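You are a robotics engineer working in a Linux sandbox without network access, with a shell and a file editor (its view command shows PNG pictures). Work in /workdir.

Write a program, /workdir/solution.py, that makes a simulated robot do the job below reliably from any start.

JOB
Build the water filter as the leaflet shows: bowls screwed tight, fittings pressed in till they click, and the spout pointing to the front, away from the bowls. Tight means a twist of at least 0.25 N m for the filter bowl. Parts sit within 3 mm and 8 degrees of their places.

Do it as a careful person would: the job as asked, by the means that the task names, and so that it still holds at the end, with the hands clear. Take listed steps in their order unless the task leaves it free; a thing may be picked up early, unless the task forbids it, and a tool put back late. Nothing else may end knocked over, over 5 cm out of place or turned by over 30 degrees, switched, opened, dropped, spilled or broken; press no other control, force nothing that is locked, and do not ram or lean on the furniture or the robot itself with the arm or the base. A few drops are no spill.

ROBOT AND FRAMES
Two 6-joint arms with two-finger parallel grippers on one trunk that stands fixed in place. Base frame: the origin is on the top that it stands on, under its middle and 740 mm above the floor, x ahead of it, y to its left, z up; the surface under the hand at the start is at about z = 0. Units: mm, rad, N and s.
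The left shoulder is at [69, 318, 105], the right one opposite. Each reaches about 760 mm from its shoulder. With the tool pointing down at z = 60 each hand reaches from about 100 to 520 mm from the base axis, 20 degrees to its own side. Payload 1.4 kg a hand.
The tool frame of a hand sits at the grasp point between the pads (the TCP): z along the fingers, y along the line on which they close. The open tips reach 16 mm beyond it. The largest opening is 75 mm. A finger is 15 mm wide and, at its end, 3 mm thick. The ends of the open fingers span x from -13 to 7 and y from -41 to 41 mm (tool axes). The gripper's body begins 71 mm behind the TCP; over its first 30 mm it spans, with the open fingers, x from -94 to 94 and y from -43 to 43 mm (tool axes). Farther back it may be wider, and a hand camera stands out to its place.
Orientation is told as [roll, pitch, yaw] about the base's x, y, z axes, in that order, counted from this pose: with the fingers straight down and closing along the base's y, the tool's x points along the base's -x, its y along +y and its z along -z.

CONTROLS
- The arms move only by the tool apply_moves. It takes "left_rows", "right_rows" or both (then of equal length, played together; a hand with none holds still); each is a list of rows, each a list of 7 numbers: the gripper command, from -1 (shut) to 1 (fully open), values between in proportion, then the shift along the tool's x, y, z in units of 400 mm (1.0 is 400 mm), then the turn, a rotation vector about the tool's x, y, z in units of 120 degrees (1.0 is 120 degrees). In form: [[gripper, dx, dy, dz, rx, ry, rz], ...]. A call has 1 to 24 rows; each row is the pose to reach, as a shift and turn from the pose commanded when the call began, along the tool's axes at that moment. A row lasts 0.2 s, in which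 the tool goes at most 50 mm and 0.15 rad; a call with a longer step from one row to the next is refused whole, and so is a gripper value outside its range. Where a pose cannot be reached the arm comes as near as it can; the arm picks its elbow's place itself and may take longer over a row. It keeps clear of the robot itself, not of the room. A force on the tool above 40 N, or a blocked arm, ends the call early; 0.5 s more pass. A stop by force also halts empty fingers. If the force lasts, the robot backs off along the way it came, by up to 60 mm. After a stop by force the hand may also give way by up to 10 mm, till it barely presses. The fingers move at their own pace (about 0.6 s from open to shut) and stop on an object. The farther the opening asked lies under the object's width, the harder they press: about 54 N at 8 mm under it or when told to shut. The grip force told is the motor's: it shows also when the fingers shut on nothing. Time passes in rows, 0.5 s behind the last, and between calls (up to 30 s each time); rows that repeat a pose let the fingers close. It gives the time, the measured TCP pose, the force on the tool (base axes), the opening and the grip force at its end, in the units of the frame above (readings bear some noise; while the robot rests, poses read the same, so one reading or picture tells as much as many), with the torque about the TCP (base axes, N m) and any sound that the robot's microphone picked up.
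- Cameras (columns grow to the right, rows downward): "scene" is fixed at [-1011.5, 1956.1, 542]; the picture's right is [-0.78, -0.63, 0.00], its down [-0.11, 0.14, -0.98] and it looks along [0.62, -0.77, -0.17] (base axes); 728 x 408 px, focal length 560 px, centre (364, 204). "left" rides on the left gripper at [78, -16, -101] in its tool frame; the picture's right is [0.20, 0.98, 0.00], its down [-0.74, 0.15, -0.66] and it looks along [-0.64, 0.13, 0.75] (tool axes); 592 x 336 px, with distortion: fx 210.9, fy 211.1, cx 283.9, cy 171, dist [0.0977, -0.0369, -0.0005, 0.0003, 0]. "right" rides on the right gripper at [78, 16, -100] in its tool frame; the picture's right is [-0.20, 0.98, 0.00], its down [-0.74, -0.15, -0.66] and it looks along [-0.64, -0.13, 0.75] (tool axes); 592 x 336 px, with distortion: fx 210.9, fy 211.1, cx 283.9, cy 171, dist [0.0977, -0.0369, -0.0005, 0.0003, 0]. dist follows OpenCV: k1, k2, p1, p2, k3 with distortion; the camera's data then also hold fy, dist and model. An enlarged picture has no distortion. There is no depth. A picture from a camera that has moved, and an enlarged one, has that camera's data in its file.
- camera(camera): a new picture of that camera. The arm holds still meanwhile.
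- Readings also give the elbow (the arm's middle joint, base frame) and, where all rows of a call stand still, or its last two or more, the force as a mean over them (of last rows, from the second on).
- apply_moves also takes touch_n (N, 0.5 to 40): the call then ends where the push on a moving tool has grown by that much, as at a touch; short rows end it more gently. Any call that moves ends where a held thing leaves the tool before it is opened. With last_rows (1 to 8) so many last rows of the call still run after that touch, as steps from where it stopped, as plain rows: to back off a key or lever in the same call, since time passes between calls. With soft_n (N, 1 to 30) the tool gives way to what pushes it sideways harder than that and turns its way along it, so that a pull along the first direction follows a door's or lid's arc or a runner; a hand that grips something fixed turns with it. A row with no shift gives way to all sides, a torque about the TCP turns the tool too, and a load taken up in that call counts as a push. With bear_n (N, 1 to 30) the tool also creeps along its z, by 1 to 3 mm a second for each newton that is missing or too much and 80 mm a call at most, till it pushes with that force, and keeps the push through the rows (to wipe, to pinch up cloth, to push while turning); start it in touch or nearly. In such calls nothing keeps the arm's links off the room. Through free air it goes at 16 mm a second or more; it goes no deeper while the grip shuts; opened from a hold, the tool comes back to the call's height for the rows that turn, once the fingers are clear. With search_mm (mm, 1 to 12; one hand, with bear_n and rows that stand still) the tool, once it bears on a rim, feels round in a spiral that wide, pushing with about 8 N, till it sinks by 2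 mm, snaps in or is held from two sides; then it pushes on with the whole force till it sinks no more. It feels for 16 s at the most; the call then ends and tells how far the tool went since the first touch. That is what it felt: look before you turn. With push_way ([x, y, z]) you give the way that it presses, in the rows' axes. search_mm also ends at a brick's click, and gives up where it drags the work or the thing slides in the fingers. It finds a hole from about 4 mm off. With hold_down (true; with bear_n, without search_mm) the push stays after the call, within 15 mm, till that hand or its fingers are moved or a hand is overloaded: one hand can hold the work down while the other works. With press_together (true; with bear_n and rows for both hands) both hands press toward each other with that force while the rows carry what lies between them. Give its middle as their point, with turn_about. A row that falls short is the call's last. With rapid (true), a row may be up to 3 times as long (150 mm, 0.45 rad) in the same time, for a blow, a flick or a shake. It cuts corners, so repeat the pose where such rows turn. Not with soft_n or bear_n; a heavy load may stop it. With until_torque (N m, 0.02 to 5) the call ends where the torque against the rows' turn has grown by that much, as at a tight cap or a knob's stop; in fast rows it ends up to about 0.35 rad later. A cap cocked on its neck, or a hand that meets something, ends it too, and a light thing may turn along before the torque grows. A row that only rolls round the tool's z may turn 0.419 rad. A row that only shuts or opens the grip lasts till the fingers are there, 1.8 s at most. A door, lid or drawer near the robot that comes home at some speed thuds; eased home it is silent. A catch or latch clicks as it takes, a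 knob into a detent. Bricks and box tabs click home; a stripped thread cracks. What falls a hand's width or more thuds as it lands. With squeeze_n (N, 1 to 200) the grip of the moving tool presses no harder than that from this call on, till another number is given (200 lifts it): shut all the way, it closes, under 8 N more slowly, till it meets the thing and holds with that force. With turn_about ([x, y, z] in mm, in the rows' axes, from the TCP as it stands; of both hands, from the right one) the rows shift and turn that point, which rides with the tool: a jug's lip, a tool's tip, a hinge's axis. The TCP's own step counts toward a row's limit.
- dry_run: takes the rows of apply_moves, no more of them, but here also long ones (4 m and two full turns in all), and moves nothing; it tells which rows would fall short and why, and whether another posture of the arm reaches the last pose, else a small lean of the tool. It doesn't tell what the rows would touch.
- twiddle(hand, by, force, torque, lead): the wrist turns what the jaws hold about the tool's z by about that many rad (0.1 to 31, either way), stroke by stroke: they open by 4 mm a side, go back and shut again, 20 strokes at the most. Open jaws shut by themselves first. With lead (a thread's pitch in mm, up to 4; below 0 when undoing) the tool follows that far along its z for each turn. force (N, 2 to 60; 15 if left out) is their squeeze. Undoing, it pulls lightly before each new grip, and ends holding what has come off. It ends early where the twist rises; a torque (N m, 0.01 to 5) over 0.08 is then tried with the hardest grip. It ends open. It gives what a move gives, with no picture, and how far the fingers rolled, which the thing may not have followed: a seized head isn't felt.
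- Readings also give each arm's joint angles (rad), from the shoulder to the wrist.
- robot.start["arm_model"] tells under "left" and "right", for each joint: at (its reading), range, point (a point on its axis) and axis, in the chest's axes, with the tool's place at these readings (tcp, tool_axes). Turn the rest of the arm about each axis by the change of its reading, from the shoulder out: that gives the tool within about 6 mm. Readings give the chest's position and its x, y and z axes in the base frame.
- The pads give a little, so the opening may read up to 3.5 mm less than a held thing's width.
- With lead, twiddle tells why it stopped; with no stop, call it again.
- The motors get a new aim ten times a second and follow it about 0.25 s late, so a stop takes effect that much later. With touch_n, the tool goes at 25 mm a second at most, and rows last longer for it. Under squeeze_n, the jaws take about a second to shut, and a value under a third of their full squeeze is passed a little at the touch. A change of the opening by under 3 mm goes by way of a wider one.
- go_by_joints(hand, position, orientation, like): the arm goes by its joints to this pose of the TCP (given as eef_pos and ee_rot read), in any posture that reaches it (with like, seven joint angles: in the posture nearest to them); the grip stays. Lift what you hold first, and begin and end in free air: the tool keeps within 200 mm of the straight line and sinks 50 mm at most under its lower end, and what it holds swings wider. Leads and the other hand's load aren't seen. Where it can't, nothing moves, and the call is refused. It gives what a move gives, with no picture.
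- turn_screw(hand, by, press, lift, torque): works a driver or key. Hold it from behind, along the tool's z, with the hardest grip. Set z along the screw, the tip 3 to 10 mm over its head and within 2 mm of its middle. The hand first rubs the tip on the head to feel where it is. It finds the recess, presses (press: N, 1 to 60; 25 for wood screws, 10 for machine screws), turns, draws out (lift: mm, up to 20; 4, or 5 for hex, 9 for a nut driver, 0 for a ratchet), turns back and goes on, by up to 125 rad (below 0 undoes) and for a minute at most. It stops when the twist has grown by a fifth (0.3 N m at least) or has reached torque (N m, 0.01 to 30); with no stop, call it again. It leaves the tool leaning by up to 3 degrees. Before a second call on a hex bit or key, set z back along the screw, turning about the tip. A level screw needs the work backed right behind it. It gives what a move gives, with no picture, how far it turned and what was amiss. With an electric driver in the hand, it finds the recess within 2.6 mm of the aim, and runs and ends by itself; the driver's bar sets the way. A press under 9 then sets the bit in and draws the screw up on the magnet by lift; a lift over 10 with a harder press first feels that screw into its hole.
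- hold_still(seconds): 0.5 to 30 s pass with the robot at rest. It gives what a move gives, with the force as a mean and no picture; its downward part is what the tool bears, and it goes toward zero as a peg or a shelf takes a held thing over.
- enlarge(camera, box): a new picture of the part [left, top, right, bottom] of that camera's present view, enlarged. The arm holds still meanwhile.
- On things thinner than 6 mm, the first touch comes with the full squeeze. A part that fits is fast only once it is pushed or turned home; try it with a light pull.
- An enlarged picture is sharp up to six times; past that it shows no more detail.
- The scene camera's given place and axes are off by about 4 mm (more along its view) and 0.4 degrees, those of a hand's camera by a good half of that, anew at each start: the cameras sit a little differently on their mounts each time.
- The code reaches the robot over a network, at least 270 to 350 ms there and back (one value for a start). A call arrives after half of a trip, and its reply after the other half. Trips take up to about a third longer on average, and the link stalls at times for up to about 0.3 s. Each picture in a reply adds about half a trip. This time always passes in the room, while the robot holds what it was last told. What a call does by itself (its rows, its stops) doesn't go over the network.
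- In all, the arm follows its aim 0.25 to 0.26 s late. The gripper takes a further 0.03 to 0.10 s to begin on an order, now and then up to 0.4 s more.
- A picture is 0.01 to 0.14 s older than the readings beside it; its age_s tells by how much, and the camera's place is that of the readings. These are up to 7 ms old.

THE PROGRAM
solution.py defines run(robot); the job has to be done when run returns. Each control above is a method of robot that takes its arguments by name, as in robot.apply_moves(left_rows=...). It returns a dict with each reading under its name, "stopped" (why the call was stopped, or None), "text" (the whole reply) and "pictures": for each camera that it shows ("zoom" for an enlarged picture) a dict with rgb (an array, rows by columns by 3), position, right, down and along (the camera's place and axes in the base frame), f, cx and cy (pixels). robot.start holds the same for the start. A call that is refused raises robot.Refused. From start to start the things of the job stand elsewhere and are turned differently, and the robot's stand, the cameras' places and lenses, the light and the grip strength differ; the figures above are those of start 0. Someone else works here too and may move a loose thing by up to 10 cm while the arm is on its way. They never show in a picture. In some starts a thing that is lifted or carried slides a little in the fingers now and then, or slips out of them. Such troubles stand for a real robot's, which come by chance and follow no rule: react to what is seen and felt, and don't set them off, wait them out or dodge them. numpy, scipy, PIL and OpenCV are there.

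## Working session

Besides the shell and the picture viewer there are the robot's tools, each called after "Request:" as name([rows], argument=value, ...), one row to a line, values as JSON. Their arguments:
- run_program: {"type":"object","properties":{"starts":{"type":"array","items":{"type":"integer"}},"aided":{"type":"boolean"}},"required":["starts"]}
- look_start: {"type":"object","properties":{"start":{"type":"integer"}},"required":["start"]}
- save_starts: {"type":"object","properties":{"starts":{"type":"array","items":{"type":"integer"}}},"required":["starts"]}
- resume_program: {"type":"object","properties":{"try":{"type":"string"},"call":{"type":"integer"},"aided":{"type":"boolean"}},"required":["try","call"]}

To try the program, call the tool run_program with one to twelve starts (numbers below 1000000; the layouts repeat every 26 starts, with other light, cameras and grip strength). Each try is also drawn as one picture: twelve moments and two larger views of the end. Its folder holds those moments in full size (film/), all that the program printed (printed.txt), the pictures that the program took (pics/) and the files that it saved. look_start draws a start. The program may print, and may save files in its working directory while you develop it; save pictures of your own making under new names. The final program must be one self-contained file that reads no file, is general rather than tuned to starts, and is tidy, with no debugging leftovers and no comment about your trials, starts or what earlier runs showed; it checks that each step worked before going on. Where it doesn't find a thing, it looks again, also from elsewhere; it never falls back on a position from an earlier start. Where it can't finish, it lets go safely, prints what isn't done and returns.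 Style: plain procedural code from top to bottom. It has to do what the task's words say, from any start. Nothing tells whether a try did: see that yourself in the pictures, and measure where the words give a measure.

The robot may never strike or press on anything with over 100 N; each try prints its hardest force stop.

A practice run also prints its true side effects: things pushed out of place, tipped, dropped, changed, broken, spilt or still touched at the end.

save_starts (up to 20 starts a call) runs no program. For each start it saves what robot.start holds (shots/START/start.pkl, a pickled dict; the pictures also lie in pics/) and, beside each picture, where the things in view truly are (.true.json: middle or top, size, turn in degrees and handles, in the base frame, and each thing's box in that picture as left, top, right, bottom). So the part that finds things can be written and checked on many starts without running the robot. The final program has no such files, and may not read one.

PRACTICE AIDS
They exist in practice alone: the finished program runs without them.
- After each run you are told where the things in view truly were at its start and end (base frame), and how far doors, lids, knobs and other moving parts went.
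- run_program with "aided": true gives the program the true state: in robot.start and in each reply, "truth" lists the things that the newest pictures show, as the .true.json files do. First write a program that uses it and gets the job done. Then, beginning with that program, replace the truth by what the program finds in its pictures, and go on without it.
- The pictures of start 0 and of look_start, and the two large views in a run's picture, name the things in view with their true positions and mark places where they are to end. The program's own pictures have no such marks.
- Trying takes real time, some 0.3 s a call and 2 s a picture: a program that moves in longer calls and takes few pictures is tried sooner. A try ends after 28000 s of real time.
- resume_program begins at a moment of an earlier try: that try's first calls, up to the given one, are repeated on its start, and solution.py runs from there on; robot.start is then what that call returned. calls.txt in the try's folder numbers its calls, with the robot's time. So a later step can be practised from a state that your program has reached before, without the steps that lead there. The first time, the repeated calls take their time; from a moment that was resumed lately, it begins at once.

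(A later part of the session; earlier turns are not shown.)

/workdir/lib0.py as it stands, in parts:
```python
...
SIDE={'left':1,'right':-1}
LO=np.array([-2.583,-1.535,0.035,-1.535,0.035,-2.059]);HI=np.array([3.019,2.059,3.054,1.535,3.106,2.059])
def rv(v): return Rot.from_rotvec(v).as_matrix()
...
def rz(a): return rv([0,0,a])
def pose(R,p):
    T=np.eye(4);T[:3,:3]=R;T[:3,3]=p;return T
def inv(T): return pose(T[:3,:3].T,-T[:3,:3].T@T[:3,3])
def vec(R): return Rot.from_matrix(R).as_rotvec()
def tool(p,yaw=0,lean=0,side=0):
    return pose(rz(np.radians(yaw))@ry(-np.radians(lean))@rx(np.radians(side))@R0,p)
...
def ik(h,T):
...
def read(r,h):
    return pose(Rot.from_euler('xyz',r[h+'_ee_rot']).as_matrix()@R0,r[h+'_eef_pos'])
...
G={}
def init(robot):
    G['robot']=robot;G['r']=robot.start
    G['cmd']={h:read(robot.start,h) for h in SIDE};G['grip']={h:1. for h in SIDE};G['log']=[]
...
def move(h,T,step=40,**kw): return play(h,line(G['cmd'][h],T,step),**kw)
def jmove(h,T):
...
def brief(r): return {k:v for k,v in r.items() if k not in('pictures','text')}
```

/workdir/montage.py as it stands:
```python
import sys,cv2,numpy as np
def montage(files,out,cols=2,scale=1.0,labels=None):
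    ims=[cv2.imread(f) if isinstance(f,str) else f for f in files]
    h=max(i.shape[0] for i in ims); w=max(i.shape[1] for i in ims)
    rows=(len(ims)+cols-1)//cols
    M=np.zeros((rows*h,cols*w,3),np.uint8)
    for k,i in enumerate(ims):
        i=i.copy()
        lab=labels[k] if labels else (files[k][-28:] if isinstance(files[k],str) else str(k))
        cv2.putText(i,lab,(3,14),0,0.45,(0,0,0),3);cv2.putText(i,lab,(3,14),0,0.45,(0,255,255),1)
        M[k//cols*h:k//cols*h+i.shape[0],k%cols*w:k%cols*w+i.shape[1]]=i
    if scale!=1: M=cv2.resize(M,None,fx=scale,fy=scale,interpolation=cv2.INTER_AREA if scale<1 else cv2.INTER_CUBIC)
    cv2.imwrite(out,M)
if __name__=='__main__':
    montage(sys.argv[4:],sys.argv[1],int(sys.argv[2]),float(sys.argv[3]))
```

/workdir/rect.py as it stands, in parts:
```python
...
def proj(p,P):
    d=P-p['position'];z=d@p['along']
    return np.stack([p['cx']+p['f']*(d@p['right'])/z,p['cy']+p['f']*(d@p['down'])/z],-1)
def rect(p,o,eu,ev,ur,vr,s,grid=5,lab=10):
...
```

View /workdir/tmp/m.png

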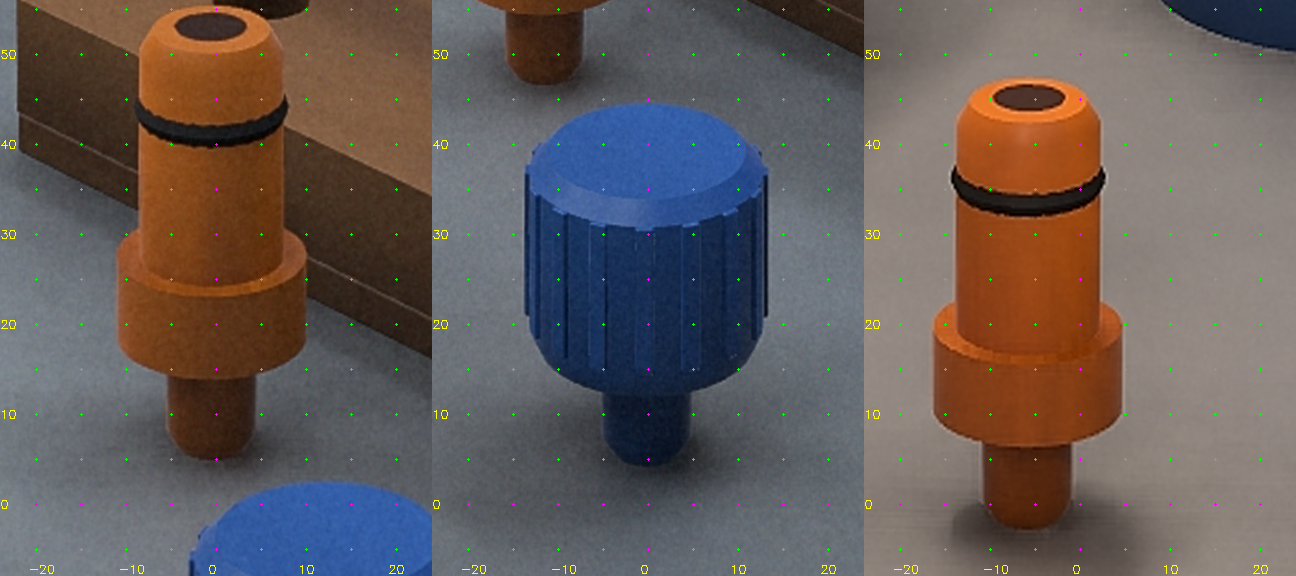

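View /workdir/tmp/m2.png

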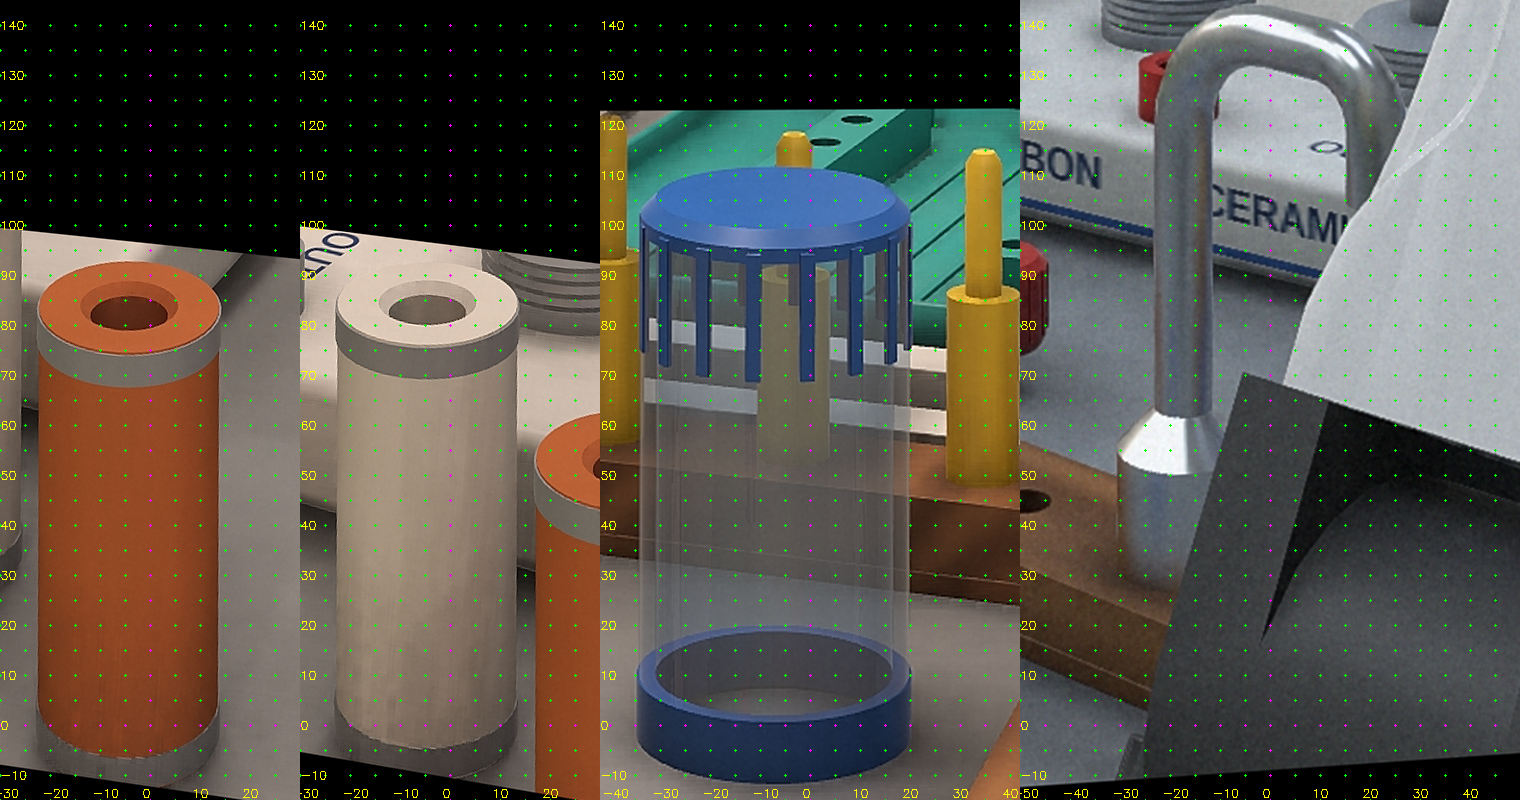

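```bash
cd /workdir; cat > exp3.py <<'E'
def run(robot):
    init(robot)
    out=[];rng=np.random.default_rng(1)
    b=[t for t in robot.start['truth'] if t['name']=='filter base'][0];c=np.array(b['centre'])
    CAM={'left':(np.array([78,-16,-101.]),np.array([-.64,.13,.75])),'right':(np.array([78,16,-100.]),np.array([-.64,-.13,.75]))}
    for h in SIDE:
        s=SIDE[h]
        move(h,tool(G['cmd'][h][:3,3]+[-60,0,90],0,25))
        n=0
        while n<22:
            p=c*[1,1,0]+[rng.uniform(-170,60),rng.uniform(-220,220),rng.uniform(185,260)]
            rad=np.degrees(np.arctan2(p[1]-300*s,p[0]-60))
            T=tool(p,rad+rng.uniform(-90,90),rng.uniform(-15,40),rng.uniform(-30,30))
            q=ik(h,T)
            if q is None or min((q-LO).min(),(HI-q).min())<0.08 or q[2]<0.5 or p[1]*s<-130: continue
            cp=T[:3,3]+T[:3,:3]@CAM[h][0];d=T[:3,:3].T@(c-cp);d/=np.linalg.norm(d)
            if d@np.array([-.25,.1*s,.96])<0.93: continue
            jmove(h,T);r=robot.hold_still(seconds=0.5)
            pic=robot.camera(camera=h)['pictures'][h]
            out.append((h,brief(r),pic,T));n+=1
        jmove(h,tool([300,330*s,240],20*s,30))
    pickle.dump((out,b),open('out.pkl','wb'))
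E
cat lib0.py exp3.py > solution.py
cat > t.py <<'E'
from rect import *
import json
from PIL import Image
def load(f):
    p={k:(np.array(v) if isinstance(v,list) else v) for k,v in json.load(open(f+'.json')).items()};p['rgb']=np.array(Image.open(f+'.png').convert('RGB'));return p
a=np.radians(-85);eu=np.array([np.cos(a),np.sin(a),0]);ev=np.array([-np.sin(a),np.cos(a),0])
ims=[rect(load('runs/004_start23/pics/00%d_zoom'%k),np.array([386,139,30.]),eu,ev,u,(-70,70),5,10,20) for k,u in((5,(-165,0)),(6,(15,165)))]
cv2.imwrite('tmp/m.png',np.hstack(ims))
o2,_=pickle.load(open('runs/006_start2/out.pkl','rb'));o1,_=pickle.load(open('runs/006_start1/out.pkl','rb'))
montage([np.ascontiguousarray(x[2]['rgb'][...,::-1]) for x in (o2[3],o1[1])],'tmp/m2.png')
E
python3 t.py
```

```text
(no output)
```

Request:
run_program(starts=[9,22], aided=true)

```text
start 9: the program ran to its end; ended at 202 s after 136 calls; force stops 0; side effects: none; picture: runs/007_start9/film.png
truly, at the start (base frame, mm): filter base middle [369.0, 101.0, 36.0], turned -93.0 degrees; seal ring middle [225.0, 278.0, 23.0], turned 88.0 degrees; sediment cartridge middle [554.0, 342.0, 43.0], turned 90.0 degrees; seal ring middle [222.0, 192.0, 23.0], turned 88.0 degrees; carbon cartridge middle [426.0, 303.0, 43.0], turned 159.0 degrees; seal ring middle [219.0, 106.0, 23.0], turned 88.0 degrees; ceramic cartridge middle [324.0, 300.0, 43.0], turned 168.0 degrees; filter bowl middle [292.0, -193.0, 54.0], turned 91.0 degrees; filter bowl middle [370.0, -139.0, 54.0], turned -90.0 degrees; filter bowl middle [457.0, -172.0, 54.0], turned -22.0 degrees; blue knob middle [170.0, -51.0, 17.0], turned 20.0 degrees; red knob middle [65.0, -112.0, 17.0], turned -92.0 degrees; spout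 middle [229.0, -178.0, 11.0], turned 69.0 degrees; corner post middle [410.0, -260.0, 50.0], turned 90.0 degrees; glass peg middle [454.0, -260.0, 60.0], turned 90.0 degrees; corner post middle [366.0, -260.0, 50.0], turned 90.0 degrees
truly, at the end (base frame, mm): filter base middle [369.0, 101.0, 36.0], turned -93.0 degrees; seal ring middle [225.0, 278.0, 23.0], turned 88.0 degrees; sediment cartridge middle [554.0, 342.0, 43.0], turned 90.0 degrees; seal ring middle [222.0, 192.0, 23.0], turned 88.0 degrees; carbon cartridge middle [426.0, 303.0, 43.0], turned 159.0 degrees; seal ring middle [219.0, 106.0, 23.0], turned 88.0 degrees; ceramic cartridge middle [324.0, 300.0, 43.0], turned 168.0 degrees; filter bowl middle [292.0, -193.0, 54.0], turned 91.0 degrees; filter bowl middle [370.0, -139.0, 54.0], turned -90.0 degrees; filter bowl middle [457.0, -172.0, 54.0], turned -22.0 degrees; blue knob middle [170.0, -51.0, 17.0], turned 20.0 degrees; red knob middle [65.0, -112.0, 17.0], turned -92.0 degrees; spout middle [229.0, -178.0, 11.0], turned 69.0 degrees; corner post middle [322.0, -260.0, 50.0], turned 90.0 degrees; corner post middle [278.0, -260.0, 50.0], turned 90.0 degrees; corner post middle [366.0, -260.0, 50.0], turned 90.0 degrees

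start 22: the program ran to its end; ended at 194 s after 136 calls; force stops 0; side effects: none; picture: runs/007_start22/film.png
truly, at the start (base frame, mm): filter base middle [423.0, 143.0, 36.0], turned 90.0 degrees; seal ring middle [231.0, 294.0, 23.0], turned 89.0 degrees; sediment cartridge middle [390.0, 345.0, 43.0], turned -30.0 degrees; seal ring middle [230.0, 208.0, 23.0], turned 89.0 degrees; carbon cartridge middle [526.0, 334.0, 43.0], turned 148.0 degrees; seal ring middle [228.0, 122.0, 23.0], turned 89.0 degrees; ceramic cartridge middle [305.0, 300.0, 43.0], turned -111.0 degrees; filter bowl middle [329.0, -152.0, 54.0], turned 87.0 degrees; filter bowl middle [369.0, -74.0, 54.0], turned 90.0 degrees; filter bowl middle [470.0, -114.0, 54.0], turned 117.0 degrees; hose nipple middle [298.0, 154.0, 23.0], turned 154.0 degrees; blue knob middle [308.0, 43.0, 17.0], turned -48.0 degrees; spout middle [249.0, -127.0, 73.0], turned 4.0 degrees; corner post middle [410.0, -260.0, 50.0], turned 90.0 degrees; glass peg middle [454.0, -260.0, 60.0], turned 90.0 degrees; corner post middle [366.0, -260.0, 50.0], turned 90.0 degrees
truly, at the end (base frame, mm): filter base middle [423.0, 143.0, 36.0], turned 90.0 degrees; seal ring middle [231.0, 294.0, 23.0], turned 89.0 degrees; sediment cartridge middle [390.0, 345.0, 43.0], turned -30.0 degrees; seal ring middle [230.0, 208.0, 23.0], turned 89.0 degrees; carbon cartridge middle [526.0, 334.0, 43.0], turned 148.0 degrees; seal ring middle [228.0, 122.0, 23.0], turned 89.0 degrees; ceramic cartridge middle [305.0, 300.0, 43.0], turned -111.0 degrees; filter bowl middle [329.0, -152.0, 54.0], turned 87.0 degrees; filter bowl middle [369.0, -74.0, 54.0], turned 90.0 degrees; filter bowl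 middle [470.0, -114.0, 54.0], turned 117.0 degrees; hose nipple middle [298.0, 154.0, 23.0], turned 154.0 degrees; blue knob middle [308.0, 43.0, 17.0], turned -48.0 degrees; red knob middle [201.0, -172.0, 17.0], turned 3.0 degrees; spout middle [249.0, -127.0, 73.0], turned 4.0 degrees; corner post middle [278.0, -260.0, 50.0], turned 90.0 degrees; corner post middle [322.0, -260.0, 50.0], turned 90.0 degrees
```

View /workdir/tmp/m.png

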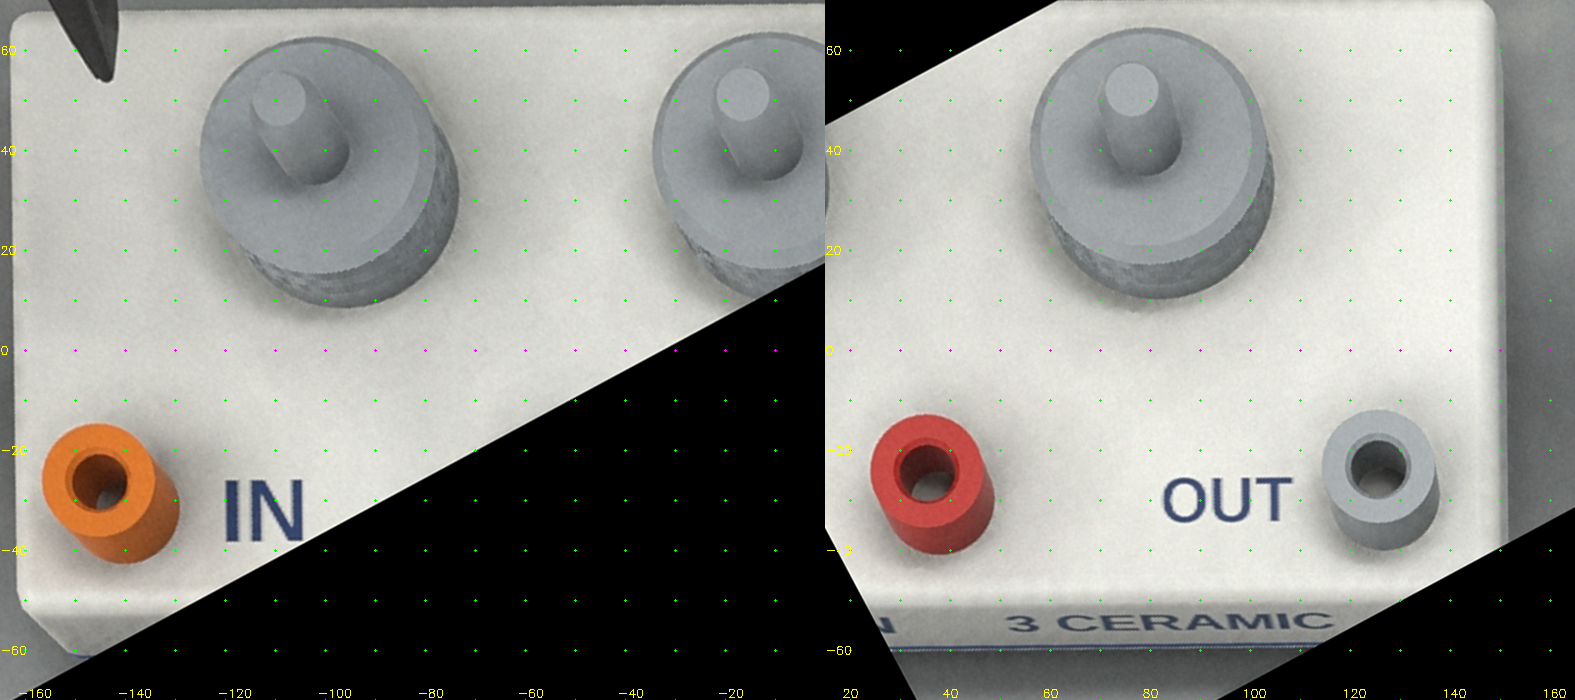

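View /workdir/tmp/m2.png

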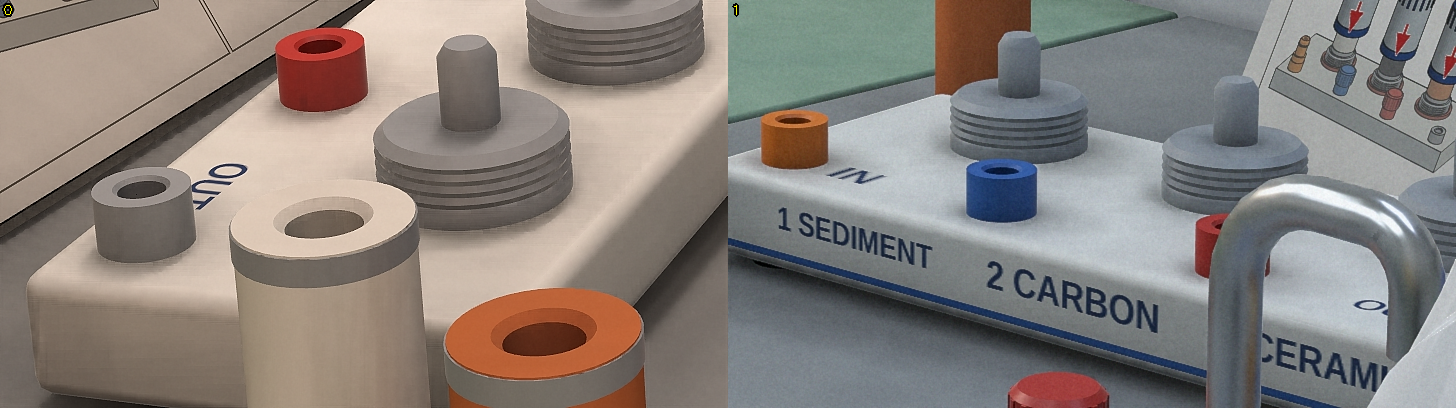

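```bash
cd /workdir; cat > t.py <<'E'
from montage import *
import pickle
a,_=pickle.load(open('runs/007_start9/out.pkl','rb'));b,_=pickle.load(open('runs/007_start22/out.pkl','rb'))
montage([np.ascontiguousarray(x[2]['rgb'][...,::-1]) for x in (a[0],a[5],a[30],b[1],b[7],b[30])],'tmp/m.png',2,1.0)
E
python3 t.py
```

```text
(no output)
```

View /workdir/tmp/m.png

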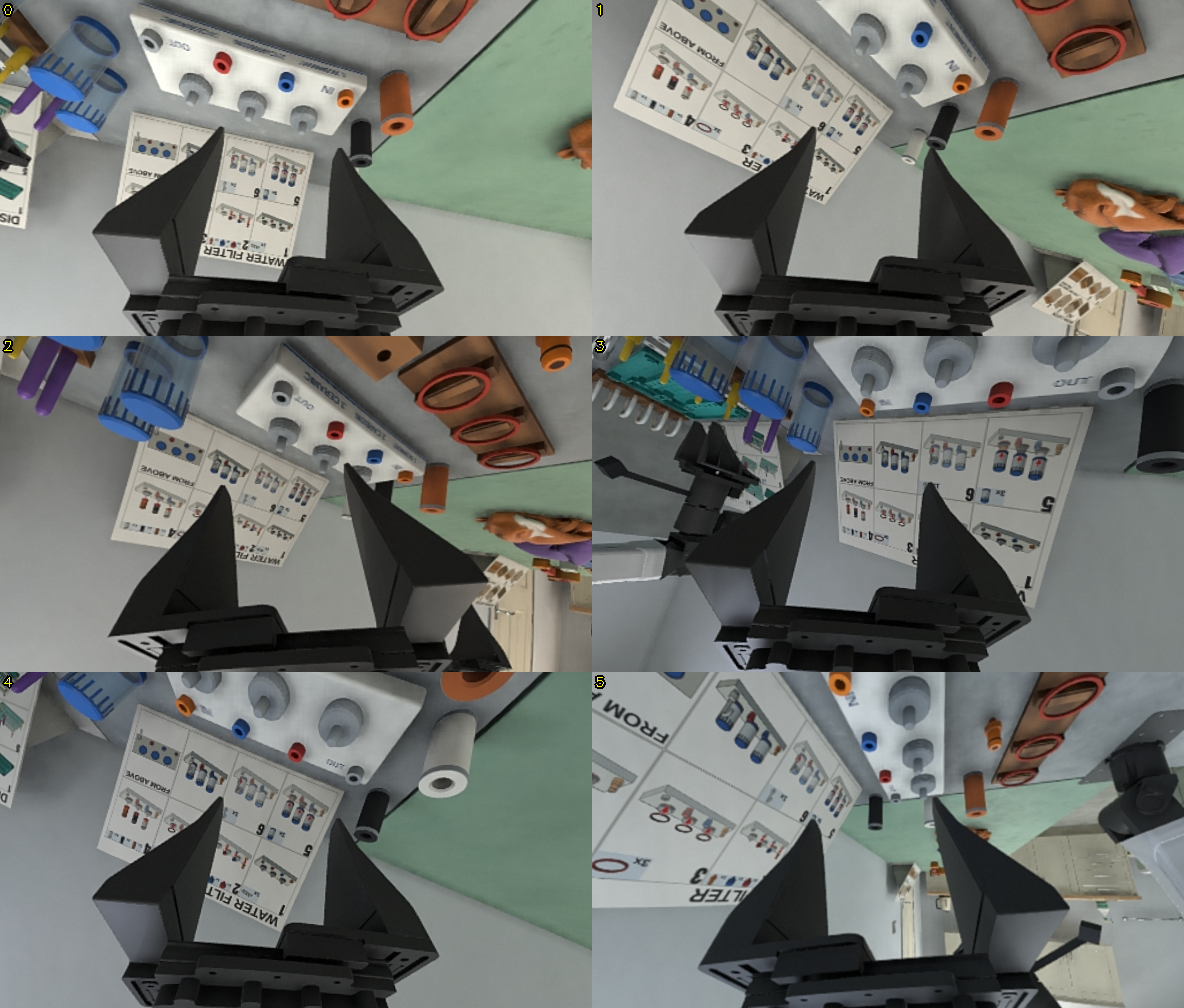

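```bash
cd /workdir; cat > vis0.py <<'E'
from lib0 import *
from scipy.optimize import least_squares
def campose(p): 
    U,_,V=np.linalg.svd(np.stack([p['right'],p['down'],p['along']],1));return pose(U@V,p['position'])
def app(T,P): return P@T[:3,:3].T+T[:3,3]
def pix(p,Q):
    x=Q[...,:2]/np.maximum(Q[...,2:],1e-3)
    if 'dist' in p:
        r2=np.minimum((x*x).sum(-1,keepdims=True),3.2);k=p['dist']
        a,b=x[...,:1],x[...,1:]
        x=x*(1+k[0]*r2+k[1]*r2*r2)+np.concatenate([2*k[2]*a*b+k[3]*(r2+2*a*a),k[2]*(r2+2*b*b)+2*k[3]*a*b],-1)
    return x*[p['f'],p.get('fy',p['f'])]+[p['cx']-.5,p['cy']-.5]
def ray(p,uv):
    x=(np.asarray(uv,float)-[p['cx']-.5,p['cy']-.5])/[p['f'],p.get('fy',p['f'])]
    y=x.copy()
    if 'dist' in p:
        for _ in range(12):
            r2=np.minimum((y*y).sum(-1,keepdims=True),3.2);y=x/(1+p['dist'][0]*r2+p['dist'][1]*r2*r2)
    d=np.concatenate([y,np.ones_like(y[...,:1])],-1);return d/np.linalg.norm(d,axis=-1,keepdims=True)
def lathe(outer,hole=(),rings=()):
    return dict(outer=np.array(outer,float),hole=np.array(hole,float),rings=list(rings) or list(outer)+list(hole))
def inside(sh,P,eps=.2):
    r=np.hypot(P[...,0],P[...,1]);z=P[...,2];o=sh['outer']
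    m=(z>o[0,1]+eps)&(z<o[-1,1]-eps)&(r<np.interp(z,o[:,1],o[:,0])-eps)
    if len(sh['hole']): m&=r>np.interp(z,sh['hole'][:,1],sh['hole'][:,0])+eps
    return m
def edges(sh,eye,step):
    P=[];D=[]
    for r,z in sh['rings']:
        a=np.linspace(0,2*np.pi,int(np.clip(2*np.pi*r/step,10,120)),endpoint=False)
        P.append(np.stack([r*np.cos(a),r*np.sin(a),0*a+z],1));D.append(np.stack([-np.sin(a),np.cos(a),0*a],1))
    b=np.arctan2(eye[1],eye[0]);e=np.hypot(eye[0],eye[1])
    for (r0,z0),(r1,z1) in zip(sh['outer'],sh['outer'][1:]):
        if z1-z0<3: continue
        c=(r0+(r1-r0)/(z1-z0)*(eye[2]-z0))/e
        if abs(c)>=1: continue
        t=(np.arange(n:=int(np.clip((z1-z0)/step,2,60)))+.5)/n
        for a in(b+np.arccos(c),b-np.arccos(c)):
            A=np.array([r0*np.cos(a),r0*np.sin(a),z0]);B=np.array([r1*np.cos(a),r1*np.sin(a),z1])
            P.append(A+t[:,None]*(B-A));D.append(np.tile((B-A)/np.linalg.norm(B-A),(n,1)))
    return np.vstack(P),np.vstack(D)
def visible(bodies,P,eye):
    d=eye-P;d/=np.linalg.norm(d,axis=1,keepdims=True)
    S=P[:,None]+d[:,None]*np.r_[.7,1.5:20:1.5,20:130:4][:,None]
    v=np.ones(len(P),bool)
    for sh,T in bodies: v&=~inside(sh,app(inv(T),S)).any(1)
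    return v
def feature(p):
    if 'F' not in p:
        L=np.log(cv2.GaussianBlur(p['rgb'].astype(np.float32),(0,0),.7)+25);m=L.mean(2,keepdims=True)
        p['F']=(m*.6+(L-m)*1.2).astype(np.float32)
    return p['F']
def sample(im,uv):
    uv=uv.astype(np.float32);return cv2.remap(im,uv[...,0],uv[...,1],cv2.INTER_LINEAR,borderMode=cv2.BORDER_REPLICATE)
def measure(p,uv,n,sig):
    R=int(np.ceil(2.5*sig))+2;s=np.arange(-R,R+.1,.5);t=n[:,::-1]*[1,-1]
    g=sum(sample(feature(p),uv[:,None]+n[:,None]*s[:,None]+k*t[:,None]) for k in(-1,0,1))/3
    g=np.linalg.norm(g[:,2:]-g[:,:-2],axis=2);s=s[2:-2];c=g[:,1:-1]
    w=np.where((c>=g[:,:-2])&(c>g[:,2:]),c*c/(c*c+.05**2),0)
    k=(w*np.sqrt(c)*np.exp(-.5*(s/sig)**2)).argmax(1);i=np.arange(len(k))
    a,b,c=g[i,k],g[i,k+1],g[i,k+2]
    return s[k]+.25*(a-c)/np.minimum(a-2*b+c,-1e-6).clip(None,-1e-6)*(w[i,k]>0),w[i,k]
def exp6(x): return pose(rv(x[3:]),x[:3])
def fit(p,bodies,X,sd,sigs=(5,4,3,2,1.5,1,1),mask=None):
    """X: model frame -> camera frame; sd: prior in model frame"""
    x=np.zeros(6);H,W=p['rgb'].shape[:2]
    for it,sig in enumerate(sigs):
        Y=X@exp6(x)
        if it%3==0:
            eye=inv(Y)[:3,3];P=[];D=[]
            for sh,T in bodies:
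                e=app(inv(T),eye);a,b=edges(sh,e,max(1.,4*np.linalg.norm(e)/p['f']));P.append(app(T,a));D.append(b@T[:3,:3].T)
            P=np.vstack(P);D=np.vstack(D);v=visible(bodies,P,eye)
            uv=pix(p,app(Y,P));v&=(uv>3).all(1)&(uv<[W-4,H-4]).all(1)&(app(Y,P)[:,2]>20)
            if mask is not None: v&=sample(mask,uv[None])[0]==0
            P=P[v];D=D[v]
            if len(P)<10: return None
        uv=pix(p,app(Y,P));t=pix(p,app(Y,P+.1*D))-uv;n=t[:,::-1]*[1,-1]/np.linalg.norm(t,axis=1,keepdims=True)
        d,w=measure(p,uv,n,sig)
        J=np.stack([((pix(p,app(X@exp6(x+e*1e-4),P))-uv)*n).sum(1)/1e-4 for e in np.eye(6)],1)
        dx=np.zeros(6)
        for _ in range(5):
            ww=w/(1+((d-J@dx)/(.5*sig))**2)/(.5*sig)**2/4
            A=J.T@(J*ww[:,None]);dx=np.linalg.solve(A+np.diag(1/sd**2),J.T@(ww*d)-x/sd**2)
        x+=dx
    res=d-J@dx
    return dict(X=X@exp6(x),A=A,score=(w*(abs(res)<.8)).mean(),n=len(P),uv=uv+n*(J@dx)[:,None],res=res,w=w,P=P,nrm=n)
def base_bodies(g=(90,22,132,45,-40,32,46,50,72,11,23,7)):
    hu,hv,pu,qu,pv,z0,zp,zh,zt,rp,rh,rg=g
    port=lathe([(rp,z0),(rp,zp)],[(5.3,z0),(5.3,zp-1.2),(6.4,zp)],[(rp,z0),(rp,zp),(5.3,zp-1.2)])
    head=lathe([(rh,z0),(rh,zh-2),(rh-2,zh),(rg,zh+.01),(rg,zt-3),(rg-1.8,zt)],(),[(rh,z0),(rh,zh-2),(rg-1.8,zt)])
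    return [(port,pose(np.eye(3),[u,pv,0])) for u in(-pu,-qu,qu,pu)]+[(head,pose(np.eye(3),[u,hv,0])) for u in(-hu,0,hu)]
def draw(p,fs,s=2):
    im=cv2.resize(np.ascontiguousarray(p['rgb'][...,::-1]),None,fx=s,fy=s,interpolation=cv2.INTER_CUBIC)
    for f in fs:
        for (u,v),r,w in zip(f['uv'],f['res'],f['w']): cv2.circle(im,(int((u+.5)*s),int((v+.5)*s)),1,(0,255,0) if abs(r)<.8 and w>.3 else (255,0,255),-1)
    return im
E
cat > cal1.py <<'E'
from vis0 import *
import itertools,sys
from montage import montage
def blobs(p,lo,hi):
    hsv=cv2.cvtColor(p['rgb'],cv2.COLOR_RGB2HSV).astype(int);h=(hsv[...,0]*2+30)%360-30
    m=((h>=lo)&(h<hi)&(hsv[...,1]>130)&(hsv[...,2]>40)).astype(np.uint8)
    n,l,st,c=cv2.connectedComponentsWithStats(m)
    return c[1:][(st[1:,4]>20)&(st[1:,4]<1500)]
def finger_mask(p,h):
    m=np.zeros(p['rgb'].shape[:2],np.uint8)
    polys={'left':[[(224,120),(210,130),(88,230),(130,336),(200,336)],[(335,142),(350,148),(450,290),(400,336),(322,336)]],
           'right':[[(234,142),(220,148),(104,300),(150,336),(245,336)],[(342,120),(358,128),(490,240),(450,336),(370,336)]]}[h]
    for q in polys: cv2.fillPoly(m,[np.array(q)],1)
    m[250:]=1
    return cv2.dilate(m,np.ones((7,7)))
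if __name__=='__main__':
  res=[];ims=[]
  for run in sys.argv[1:]:
    out,b=pickle.load(open(run+'/out.pkl','rb'));B=pose(rz(np.radians(b['yaw'])),[*b['centre'][:2],0])
    bodies=base_bodies()
    for k,(h,r,p,Tc) in enumerate(out):
        C=campose(p);X=inv(C)@B
        Q=app(X,np.array([[-132,-40,41],[-45,-40,41],[45,-40,41.]]));Q/=np.linalg.norm(Q,axis=1,keepdims=True)
        cand=[]
        for q,rng in zip(Q,((14,40),(200,235),(-12,10))):
            d=ray(p,blobs(p,*rng));cand.append([x for x in d if x@q>np.cos(.17)])
        best=None
        for idx in((0,1,2),(0,1),(1,2),(0,2)):
            for ds in itertools.product(*[cand[i] for i in idx]):
                R,e=Rot.align_vectors(np.array(ds),Q[list(idx)])
                if e>.04 or R.magnitude()>.2: continue
                f=fit(p,bodies,pose(R.as_matrix(),[0,0,0])@X,np.array([20,20,20,.1,.1,.1]),(6,5,4,4,3,2,1.5,1,1),finger_mask(p,h))
                if f and(best is None or f['score']>best['score']): best=f
            if best and best['score']>.6: break
        if best is None: print(k,'none');continue
        Ct=B@inv(best['X']);T=read(r,h);Tt=Ct@inv(C)@T
        print(k,h,'%.2f'%best['score'],best['n'],'dp',Tt[:3,3]-T[:3,3],'drot',np.degrees(vec(Tt[:3,:3]@T[:3,:3].T)),'tool',np.degrees(vec(T[:3,:3].T@Tt[:3,:3])),'sd',np.sqrt(np.diag(np.linalg.inv(best['A']+1e-9*np.eye(6)))[3:]).max()*57//.01/100)
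        res.append((run,k,h,r,{a:b for a,b in p.items() if a!='F'},Tc,B,best))
        if len(ims)<4 and best['score']>.5: ims.append(draw(p,[best],2)[:400,150:950])
  montage(ims,'tmp/m.png');pickle.dump(res,open('tmp/cal1.pkl','wb'))
E
time python3 cal1.py runs/007_start9 runs/007_start22 | awk 'NR<45'
```

```text
0 left 0.61 256 dp [-7.28 -0.78  2.8 ] drot [ 0.89 -3.29  0.69] tool [-1.1 -3.3  0. ] sd 0.57
1 none
2 left 0.61 235 dp [-0.83  4.85  4.36] drot [ 0.93 -1.29  1.2 ] tool [-1.96 -0.37  0.05] sd 0.39
3 left 0.60 158 dp [-2.32 -1.78  5.51] drot [ 1.47 -1.06  0.2 ] tool [ 0.07 -1.81  0.18] sd 0.78
4 none
5 left 0.63 153 dp [-6.49 -2.25  6.87] drot [ 0.55 -2.2   0.98] tool [ 0.11 -2.43 -0.4 ] sd 0.74
6 left 0.58 254 dp [-3.41 -0.15  4.98] drot [ 0.28 -2.83  0.18] tool [-2.61  1.12 -0.15] sd 0.64
7 left 0.53 266 dp [-4.57  3.2  -0.02] drot [ 1.53 -2.15  0.58] tool [-1.91 -1.69  0.91] sd 0.46
8 none
9 left 0.62 237 dp [-7.29 -2.68  4.57] drot [ 0.93 -3.63  0.87] tool [-3.48 -1.6  -0.36] sd 0.61
10 left 0.69 229 dp [-5.79 -2.66  9.81] drot [ 0.34 -1.95  0.42] tool [-1.61 -1.21 -0.21] sd 0.43
11 left 0.69 220 dp [-3.85  4.79  4.41] drot [ 1.53 -1.69  0.67] tool [-2.15  0.76  0.67] sd 0.46
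12 left 0.59 255 dp [-5.38 -1.57  0.83] drot [ 0.29 -3.82  0.31] tool [-2.79 -2.64  0.22] sd 0.55
13 left 0.67 233 dp [-5.94 -5.58  6.  ] drot [ 0.64 -2.43  0.99] tool [ 0.12 -2.68 -0.32] sd 0.4
14 left 0.59 267 dp [-3.02 -3.06  4.74] drot [-0.02 -3.01  0.06] tool [-2.78  1.12 -0.23] sd 0.62
15 left 0.66 213 dp [-2.58  2.46  8.93] drot [ 0.85 -1.54  0.25] tool [-1.65 -0.56  0.32] sd 0.57
16 left 0.69 172 dp [-2.12  1.63  4.67] drot [ 1.07 -2.62  0.33] tool [-2.22  1.56  0.88] sd 0.58
17 none
18 left 0.61 177 dp [-7.13 -1.14  8.41] drot [ 0.4  -2.5   0.75] tool [-2.47 -0.84 -0.42] sd 0.7
19 left 0.30 176 dp [18.63 18.76 28.55] drot [4.84 8.9  3.16] tool [ 5.22  6.8  -6.26] sd 0.68
20 left 0.56 171 dp [-2.46  4.33  0.94] drot [ 0.45 -1.01  0.19] tool [ 0.28 -1.07  0.18] sd 0.8
21 none
22 right 0.39 203 dp [ 2.73 -8.01 -8.07] drot [-4.85 -1.34 -2.08] tool [ 5.22  1.13 -1.06] sd 0.63
23 right 0.61 238 dp [  4.77 -10.2   -7.  ] drot [-3.33  3.76 -1.04] tool [-1.08  4.25  2.66] sd 0.52
24 right 0.52 285 dp [ 10.25 -13.27 -18.87] drot [-3.59  0.66 -1.07] tool [3.24 1.99 0.06] sd 0.4
25 right 0.60 234 dp [ 11.49 -12.02  -8.93] drot [-4.29  2.75 -1.09] tool [ 5.03  1.35 -0.32] sd 0.58
26 right 0.64 249 dp [  4.05 -13.02 -10.4 ] drot [-4.18  2.71 -0.71] tool [-3.83  2.48  2.11] sd 0.35
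27 none
28 right 0.65 208 dp [  5.86 -11.67  -6.35] drot [-4.47  2.07 -1.67] tool [3.47 3.76 0.95] sd 0.62
29 right 0.68 196 dp [  5.7  -11.54 -13.59] drot [-2.65  2.34 -0.75] tool [-1.56  3.1   1.02] sd 0.4
30 right 0.63 197 dp [ 10.03 -12.56  -3.94] drot [-4.83  0.07 -2.03] tool [ 3.5   3.66 -1.37] sd 0.51
31 right 0.63 172 dp [  4.45 -11.72 -13.86] drot [-4.4   0.83 -0.84] tool [-0.91  4.4   0.75] sd 0.46
32 right 0.68 205 dp [  3.72  -9.77 -11.16] drot [-2.86  2.97 -1.03] tool [-1.78  3.41  1.8 ] sd 0.44
33 none
34 right 0.63 210 dp [  9.47 -12.39  -6.23] drot [-3.28  2.23 -0.75] tool [-1.33  3.8   0.3 ] sd 0.71
35 none
36 right 0.64 224 dp [ 3.93 -9.51 -6.63] drot [-3.4   3.69 -1.52] tool [1.72 4.15 2.7 ] sd 0.54
37 right 0.61 239 dp [  7.15 -10.8  -10.02] drot [-4.86  1.47 -1.98] tool [5.04 1.24 1.66] sd 0.63
38 right 0.69 168 dp [  2.21 -13.46 -13.44] drot [-4.08  1.77 -0.63] tool [-3.48  2.51  1.32] sd 0.52
39 right 0.59 260 dp [  4.92 -11.28  -6.74] drot [-4.02  2.62 -1.02] tool [0.06 4.65 1.58] sd 0.49
40 right 0.62 242 dp [  8.66 -14.25  -7.54] drot [-4.33 -0.31 -1.13] tool [ 3.35  2.92 -0.59] sd 0.49
41 right 0.59 161 dp [  9.17 -15.59 -10.12] drot [-5.2  -1.24 -0.81] tool [-3.91  3.59 -1.02] sd 0.59
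42 right 0.65 236 dp [ 10.69 -16.19  -6.86] drot [-4.09 -0.08 -0.44] tool [ 3.66 -0.43 -1.84] sd 0.42
43 right 0.65 227 dp [ 4.96 -9.31 -8.75] drot [-3.22  3.32 -1.  ] tool [-1.37  4.06  2.01] sd 0.5
real	0m4.719s
user	0m4.515s
sys	0m0.376s
```

View /workdir/tmp/m.png

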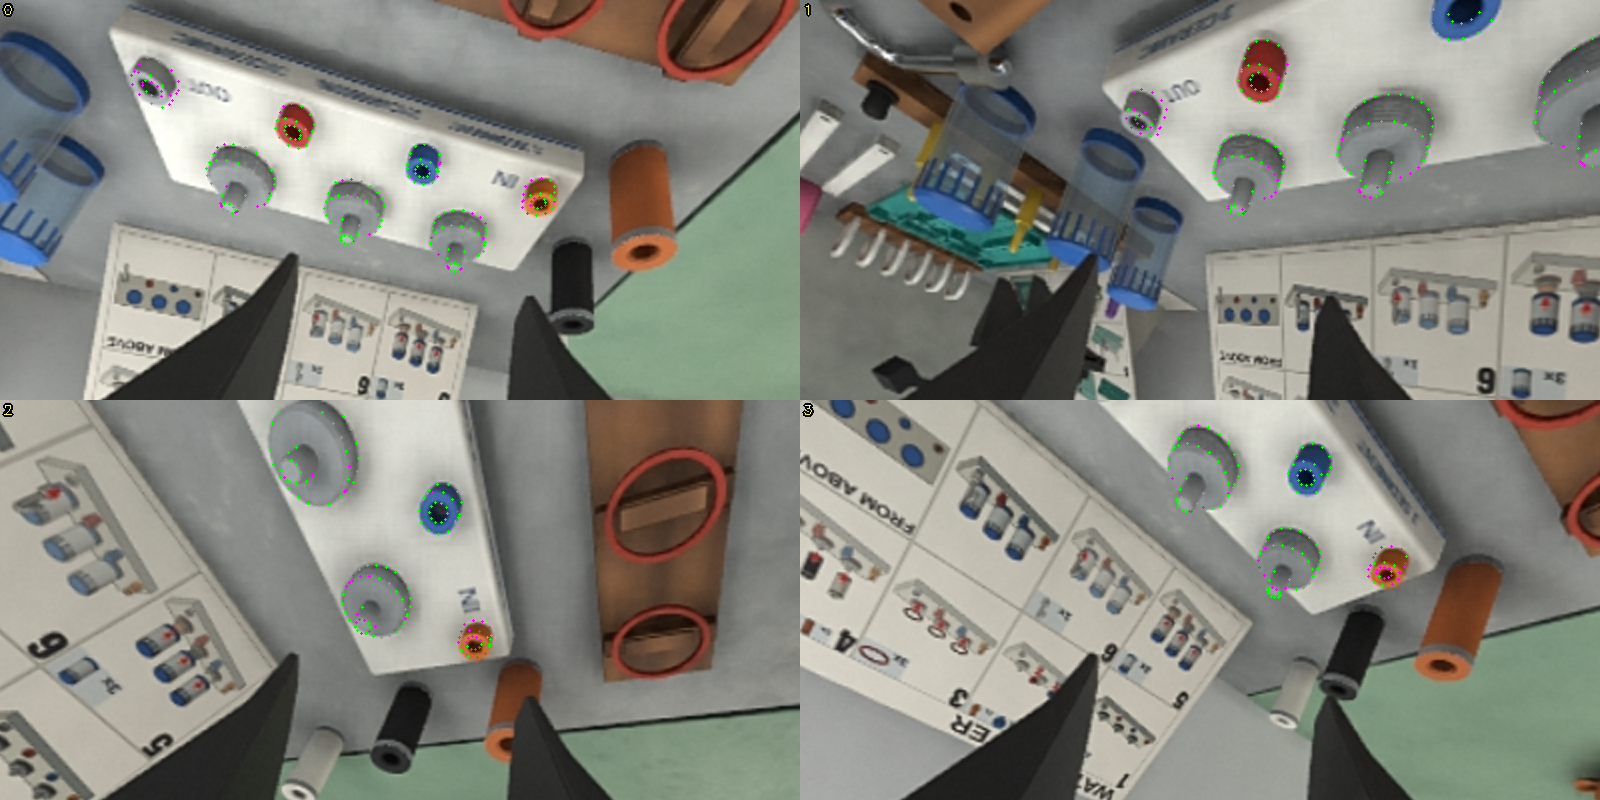

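```bash
cd /workdir; cat > cal2.py <<'E'
from cal1 import *
res=[r for r in pickle.load(open('tmp/cal1.pkl','rb')) if r[7]['score']>.55][::2]
items=[[r[4],r[7]['X'],finger_mask(r[4],r[2])] for r in res]
g=np.array((90,22,135,45,-40,32,46,50,72,11,23,7),float)
sd=np.array([20,20,20,.1,.1,.1])
for run in('runs/006_start1','runs/006_start2'):
    o,tr=pickle.load(open(run+'/out.pkl','rb'));b=tr[0];B=pose(rz(np.radians(b['yaw'])),[*b['centre'][:2],0])
    for x in o[:4]:
        p=x[2];X=inv(campose(p))@B;best=None
        for dx in(-5,0,5):
          for dy in(-6,0,6):
            f=fit(p,base_bodies(g),pose(np.eye(3),[dx,dy,0])@X,np.array([8,8,8,.005,.005,.01]),(16,12,9,6,4,3,2,1.5,1))
            if f and(best is None or f['score']>best['score']): best=f
        print(best['score'],best['n'])
        if best['score']>.25: items+=[[p,best['X'],None]]*2
def cost(g,keep=False):
    bb=base_bodies(g);c=0
    for it in items:
        f=fit(it[0],bb,it[1],sd,(2,1.5,1.2),it[2])
        if keep: it[1]=f['X']
        c+=(f['w']*np.exp(-.5*(f['res']/.6)**2)).mean()
    return c/len(items)
for rnd,st in enumerate((1.,.6,.4,.3)):
    c0=cost(g,True)
    for i in range(1,12):
        if i==8: continue
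        e=np.eye(12)[i]*st*(1 if i<9 else .4);a,b=cost(g-e),cost(g+e)
        k=(b-a)/(2*(2*c0-a-b)) if 2*c0-a-b>0 else np.sign(b-a)
        g=g+np.clip(k,-1.5,1.5)*e;c0=cost(g,True)
    print(g,c0)
E
time python3 cal2.py
```

```text
0.593156 709
0.5513577 822
0.37581718 965
0.26523945 653
0.6788822 807
0.70963126 1033
0.62462234 980
0.64850587 682
[ 90.    22.43 134.94  44.99 -40.09  32.21  46.05  49.9   72.    10.89  23.24   6.96] 0.6065894567479806
[ 90.    22.81 135.01  44.94 -40.03  32.22  46.95  49.97  72.    10.88  23.29   7.02] 0.6097641124753187
[ 90.    23.06 135.07  44.98 -40.06  32.39  46.63  50.08  72.    11.04  23.36   7.05] 0.6393227190208607
[ 90.    23.02 135.04  44.99 -40.06  32.4   46.65  50.13  72.    11.08  23.35   7.06] 0.6411617217473778
real	1m33.695s
user	1m29.397s
sys	0m0.404s
```

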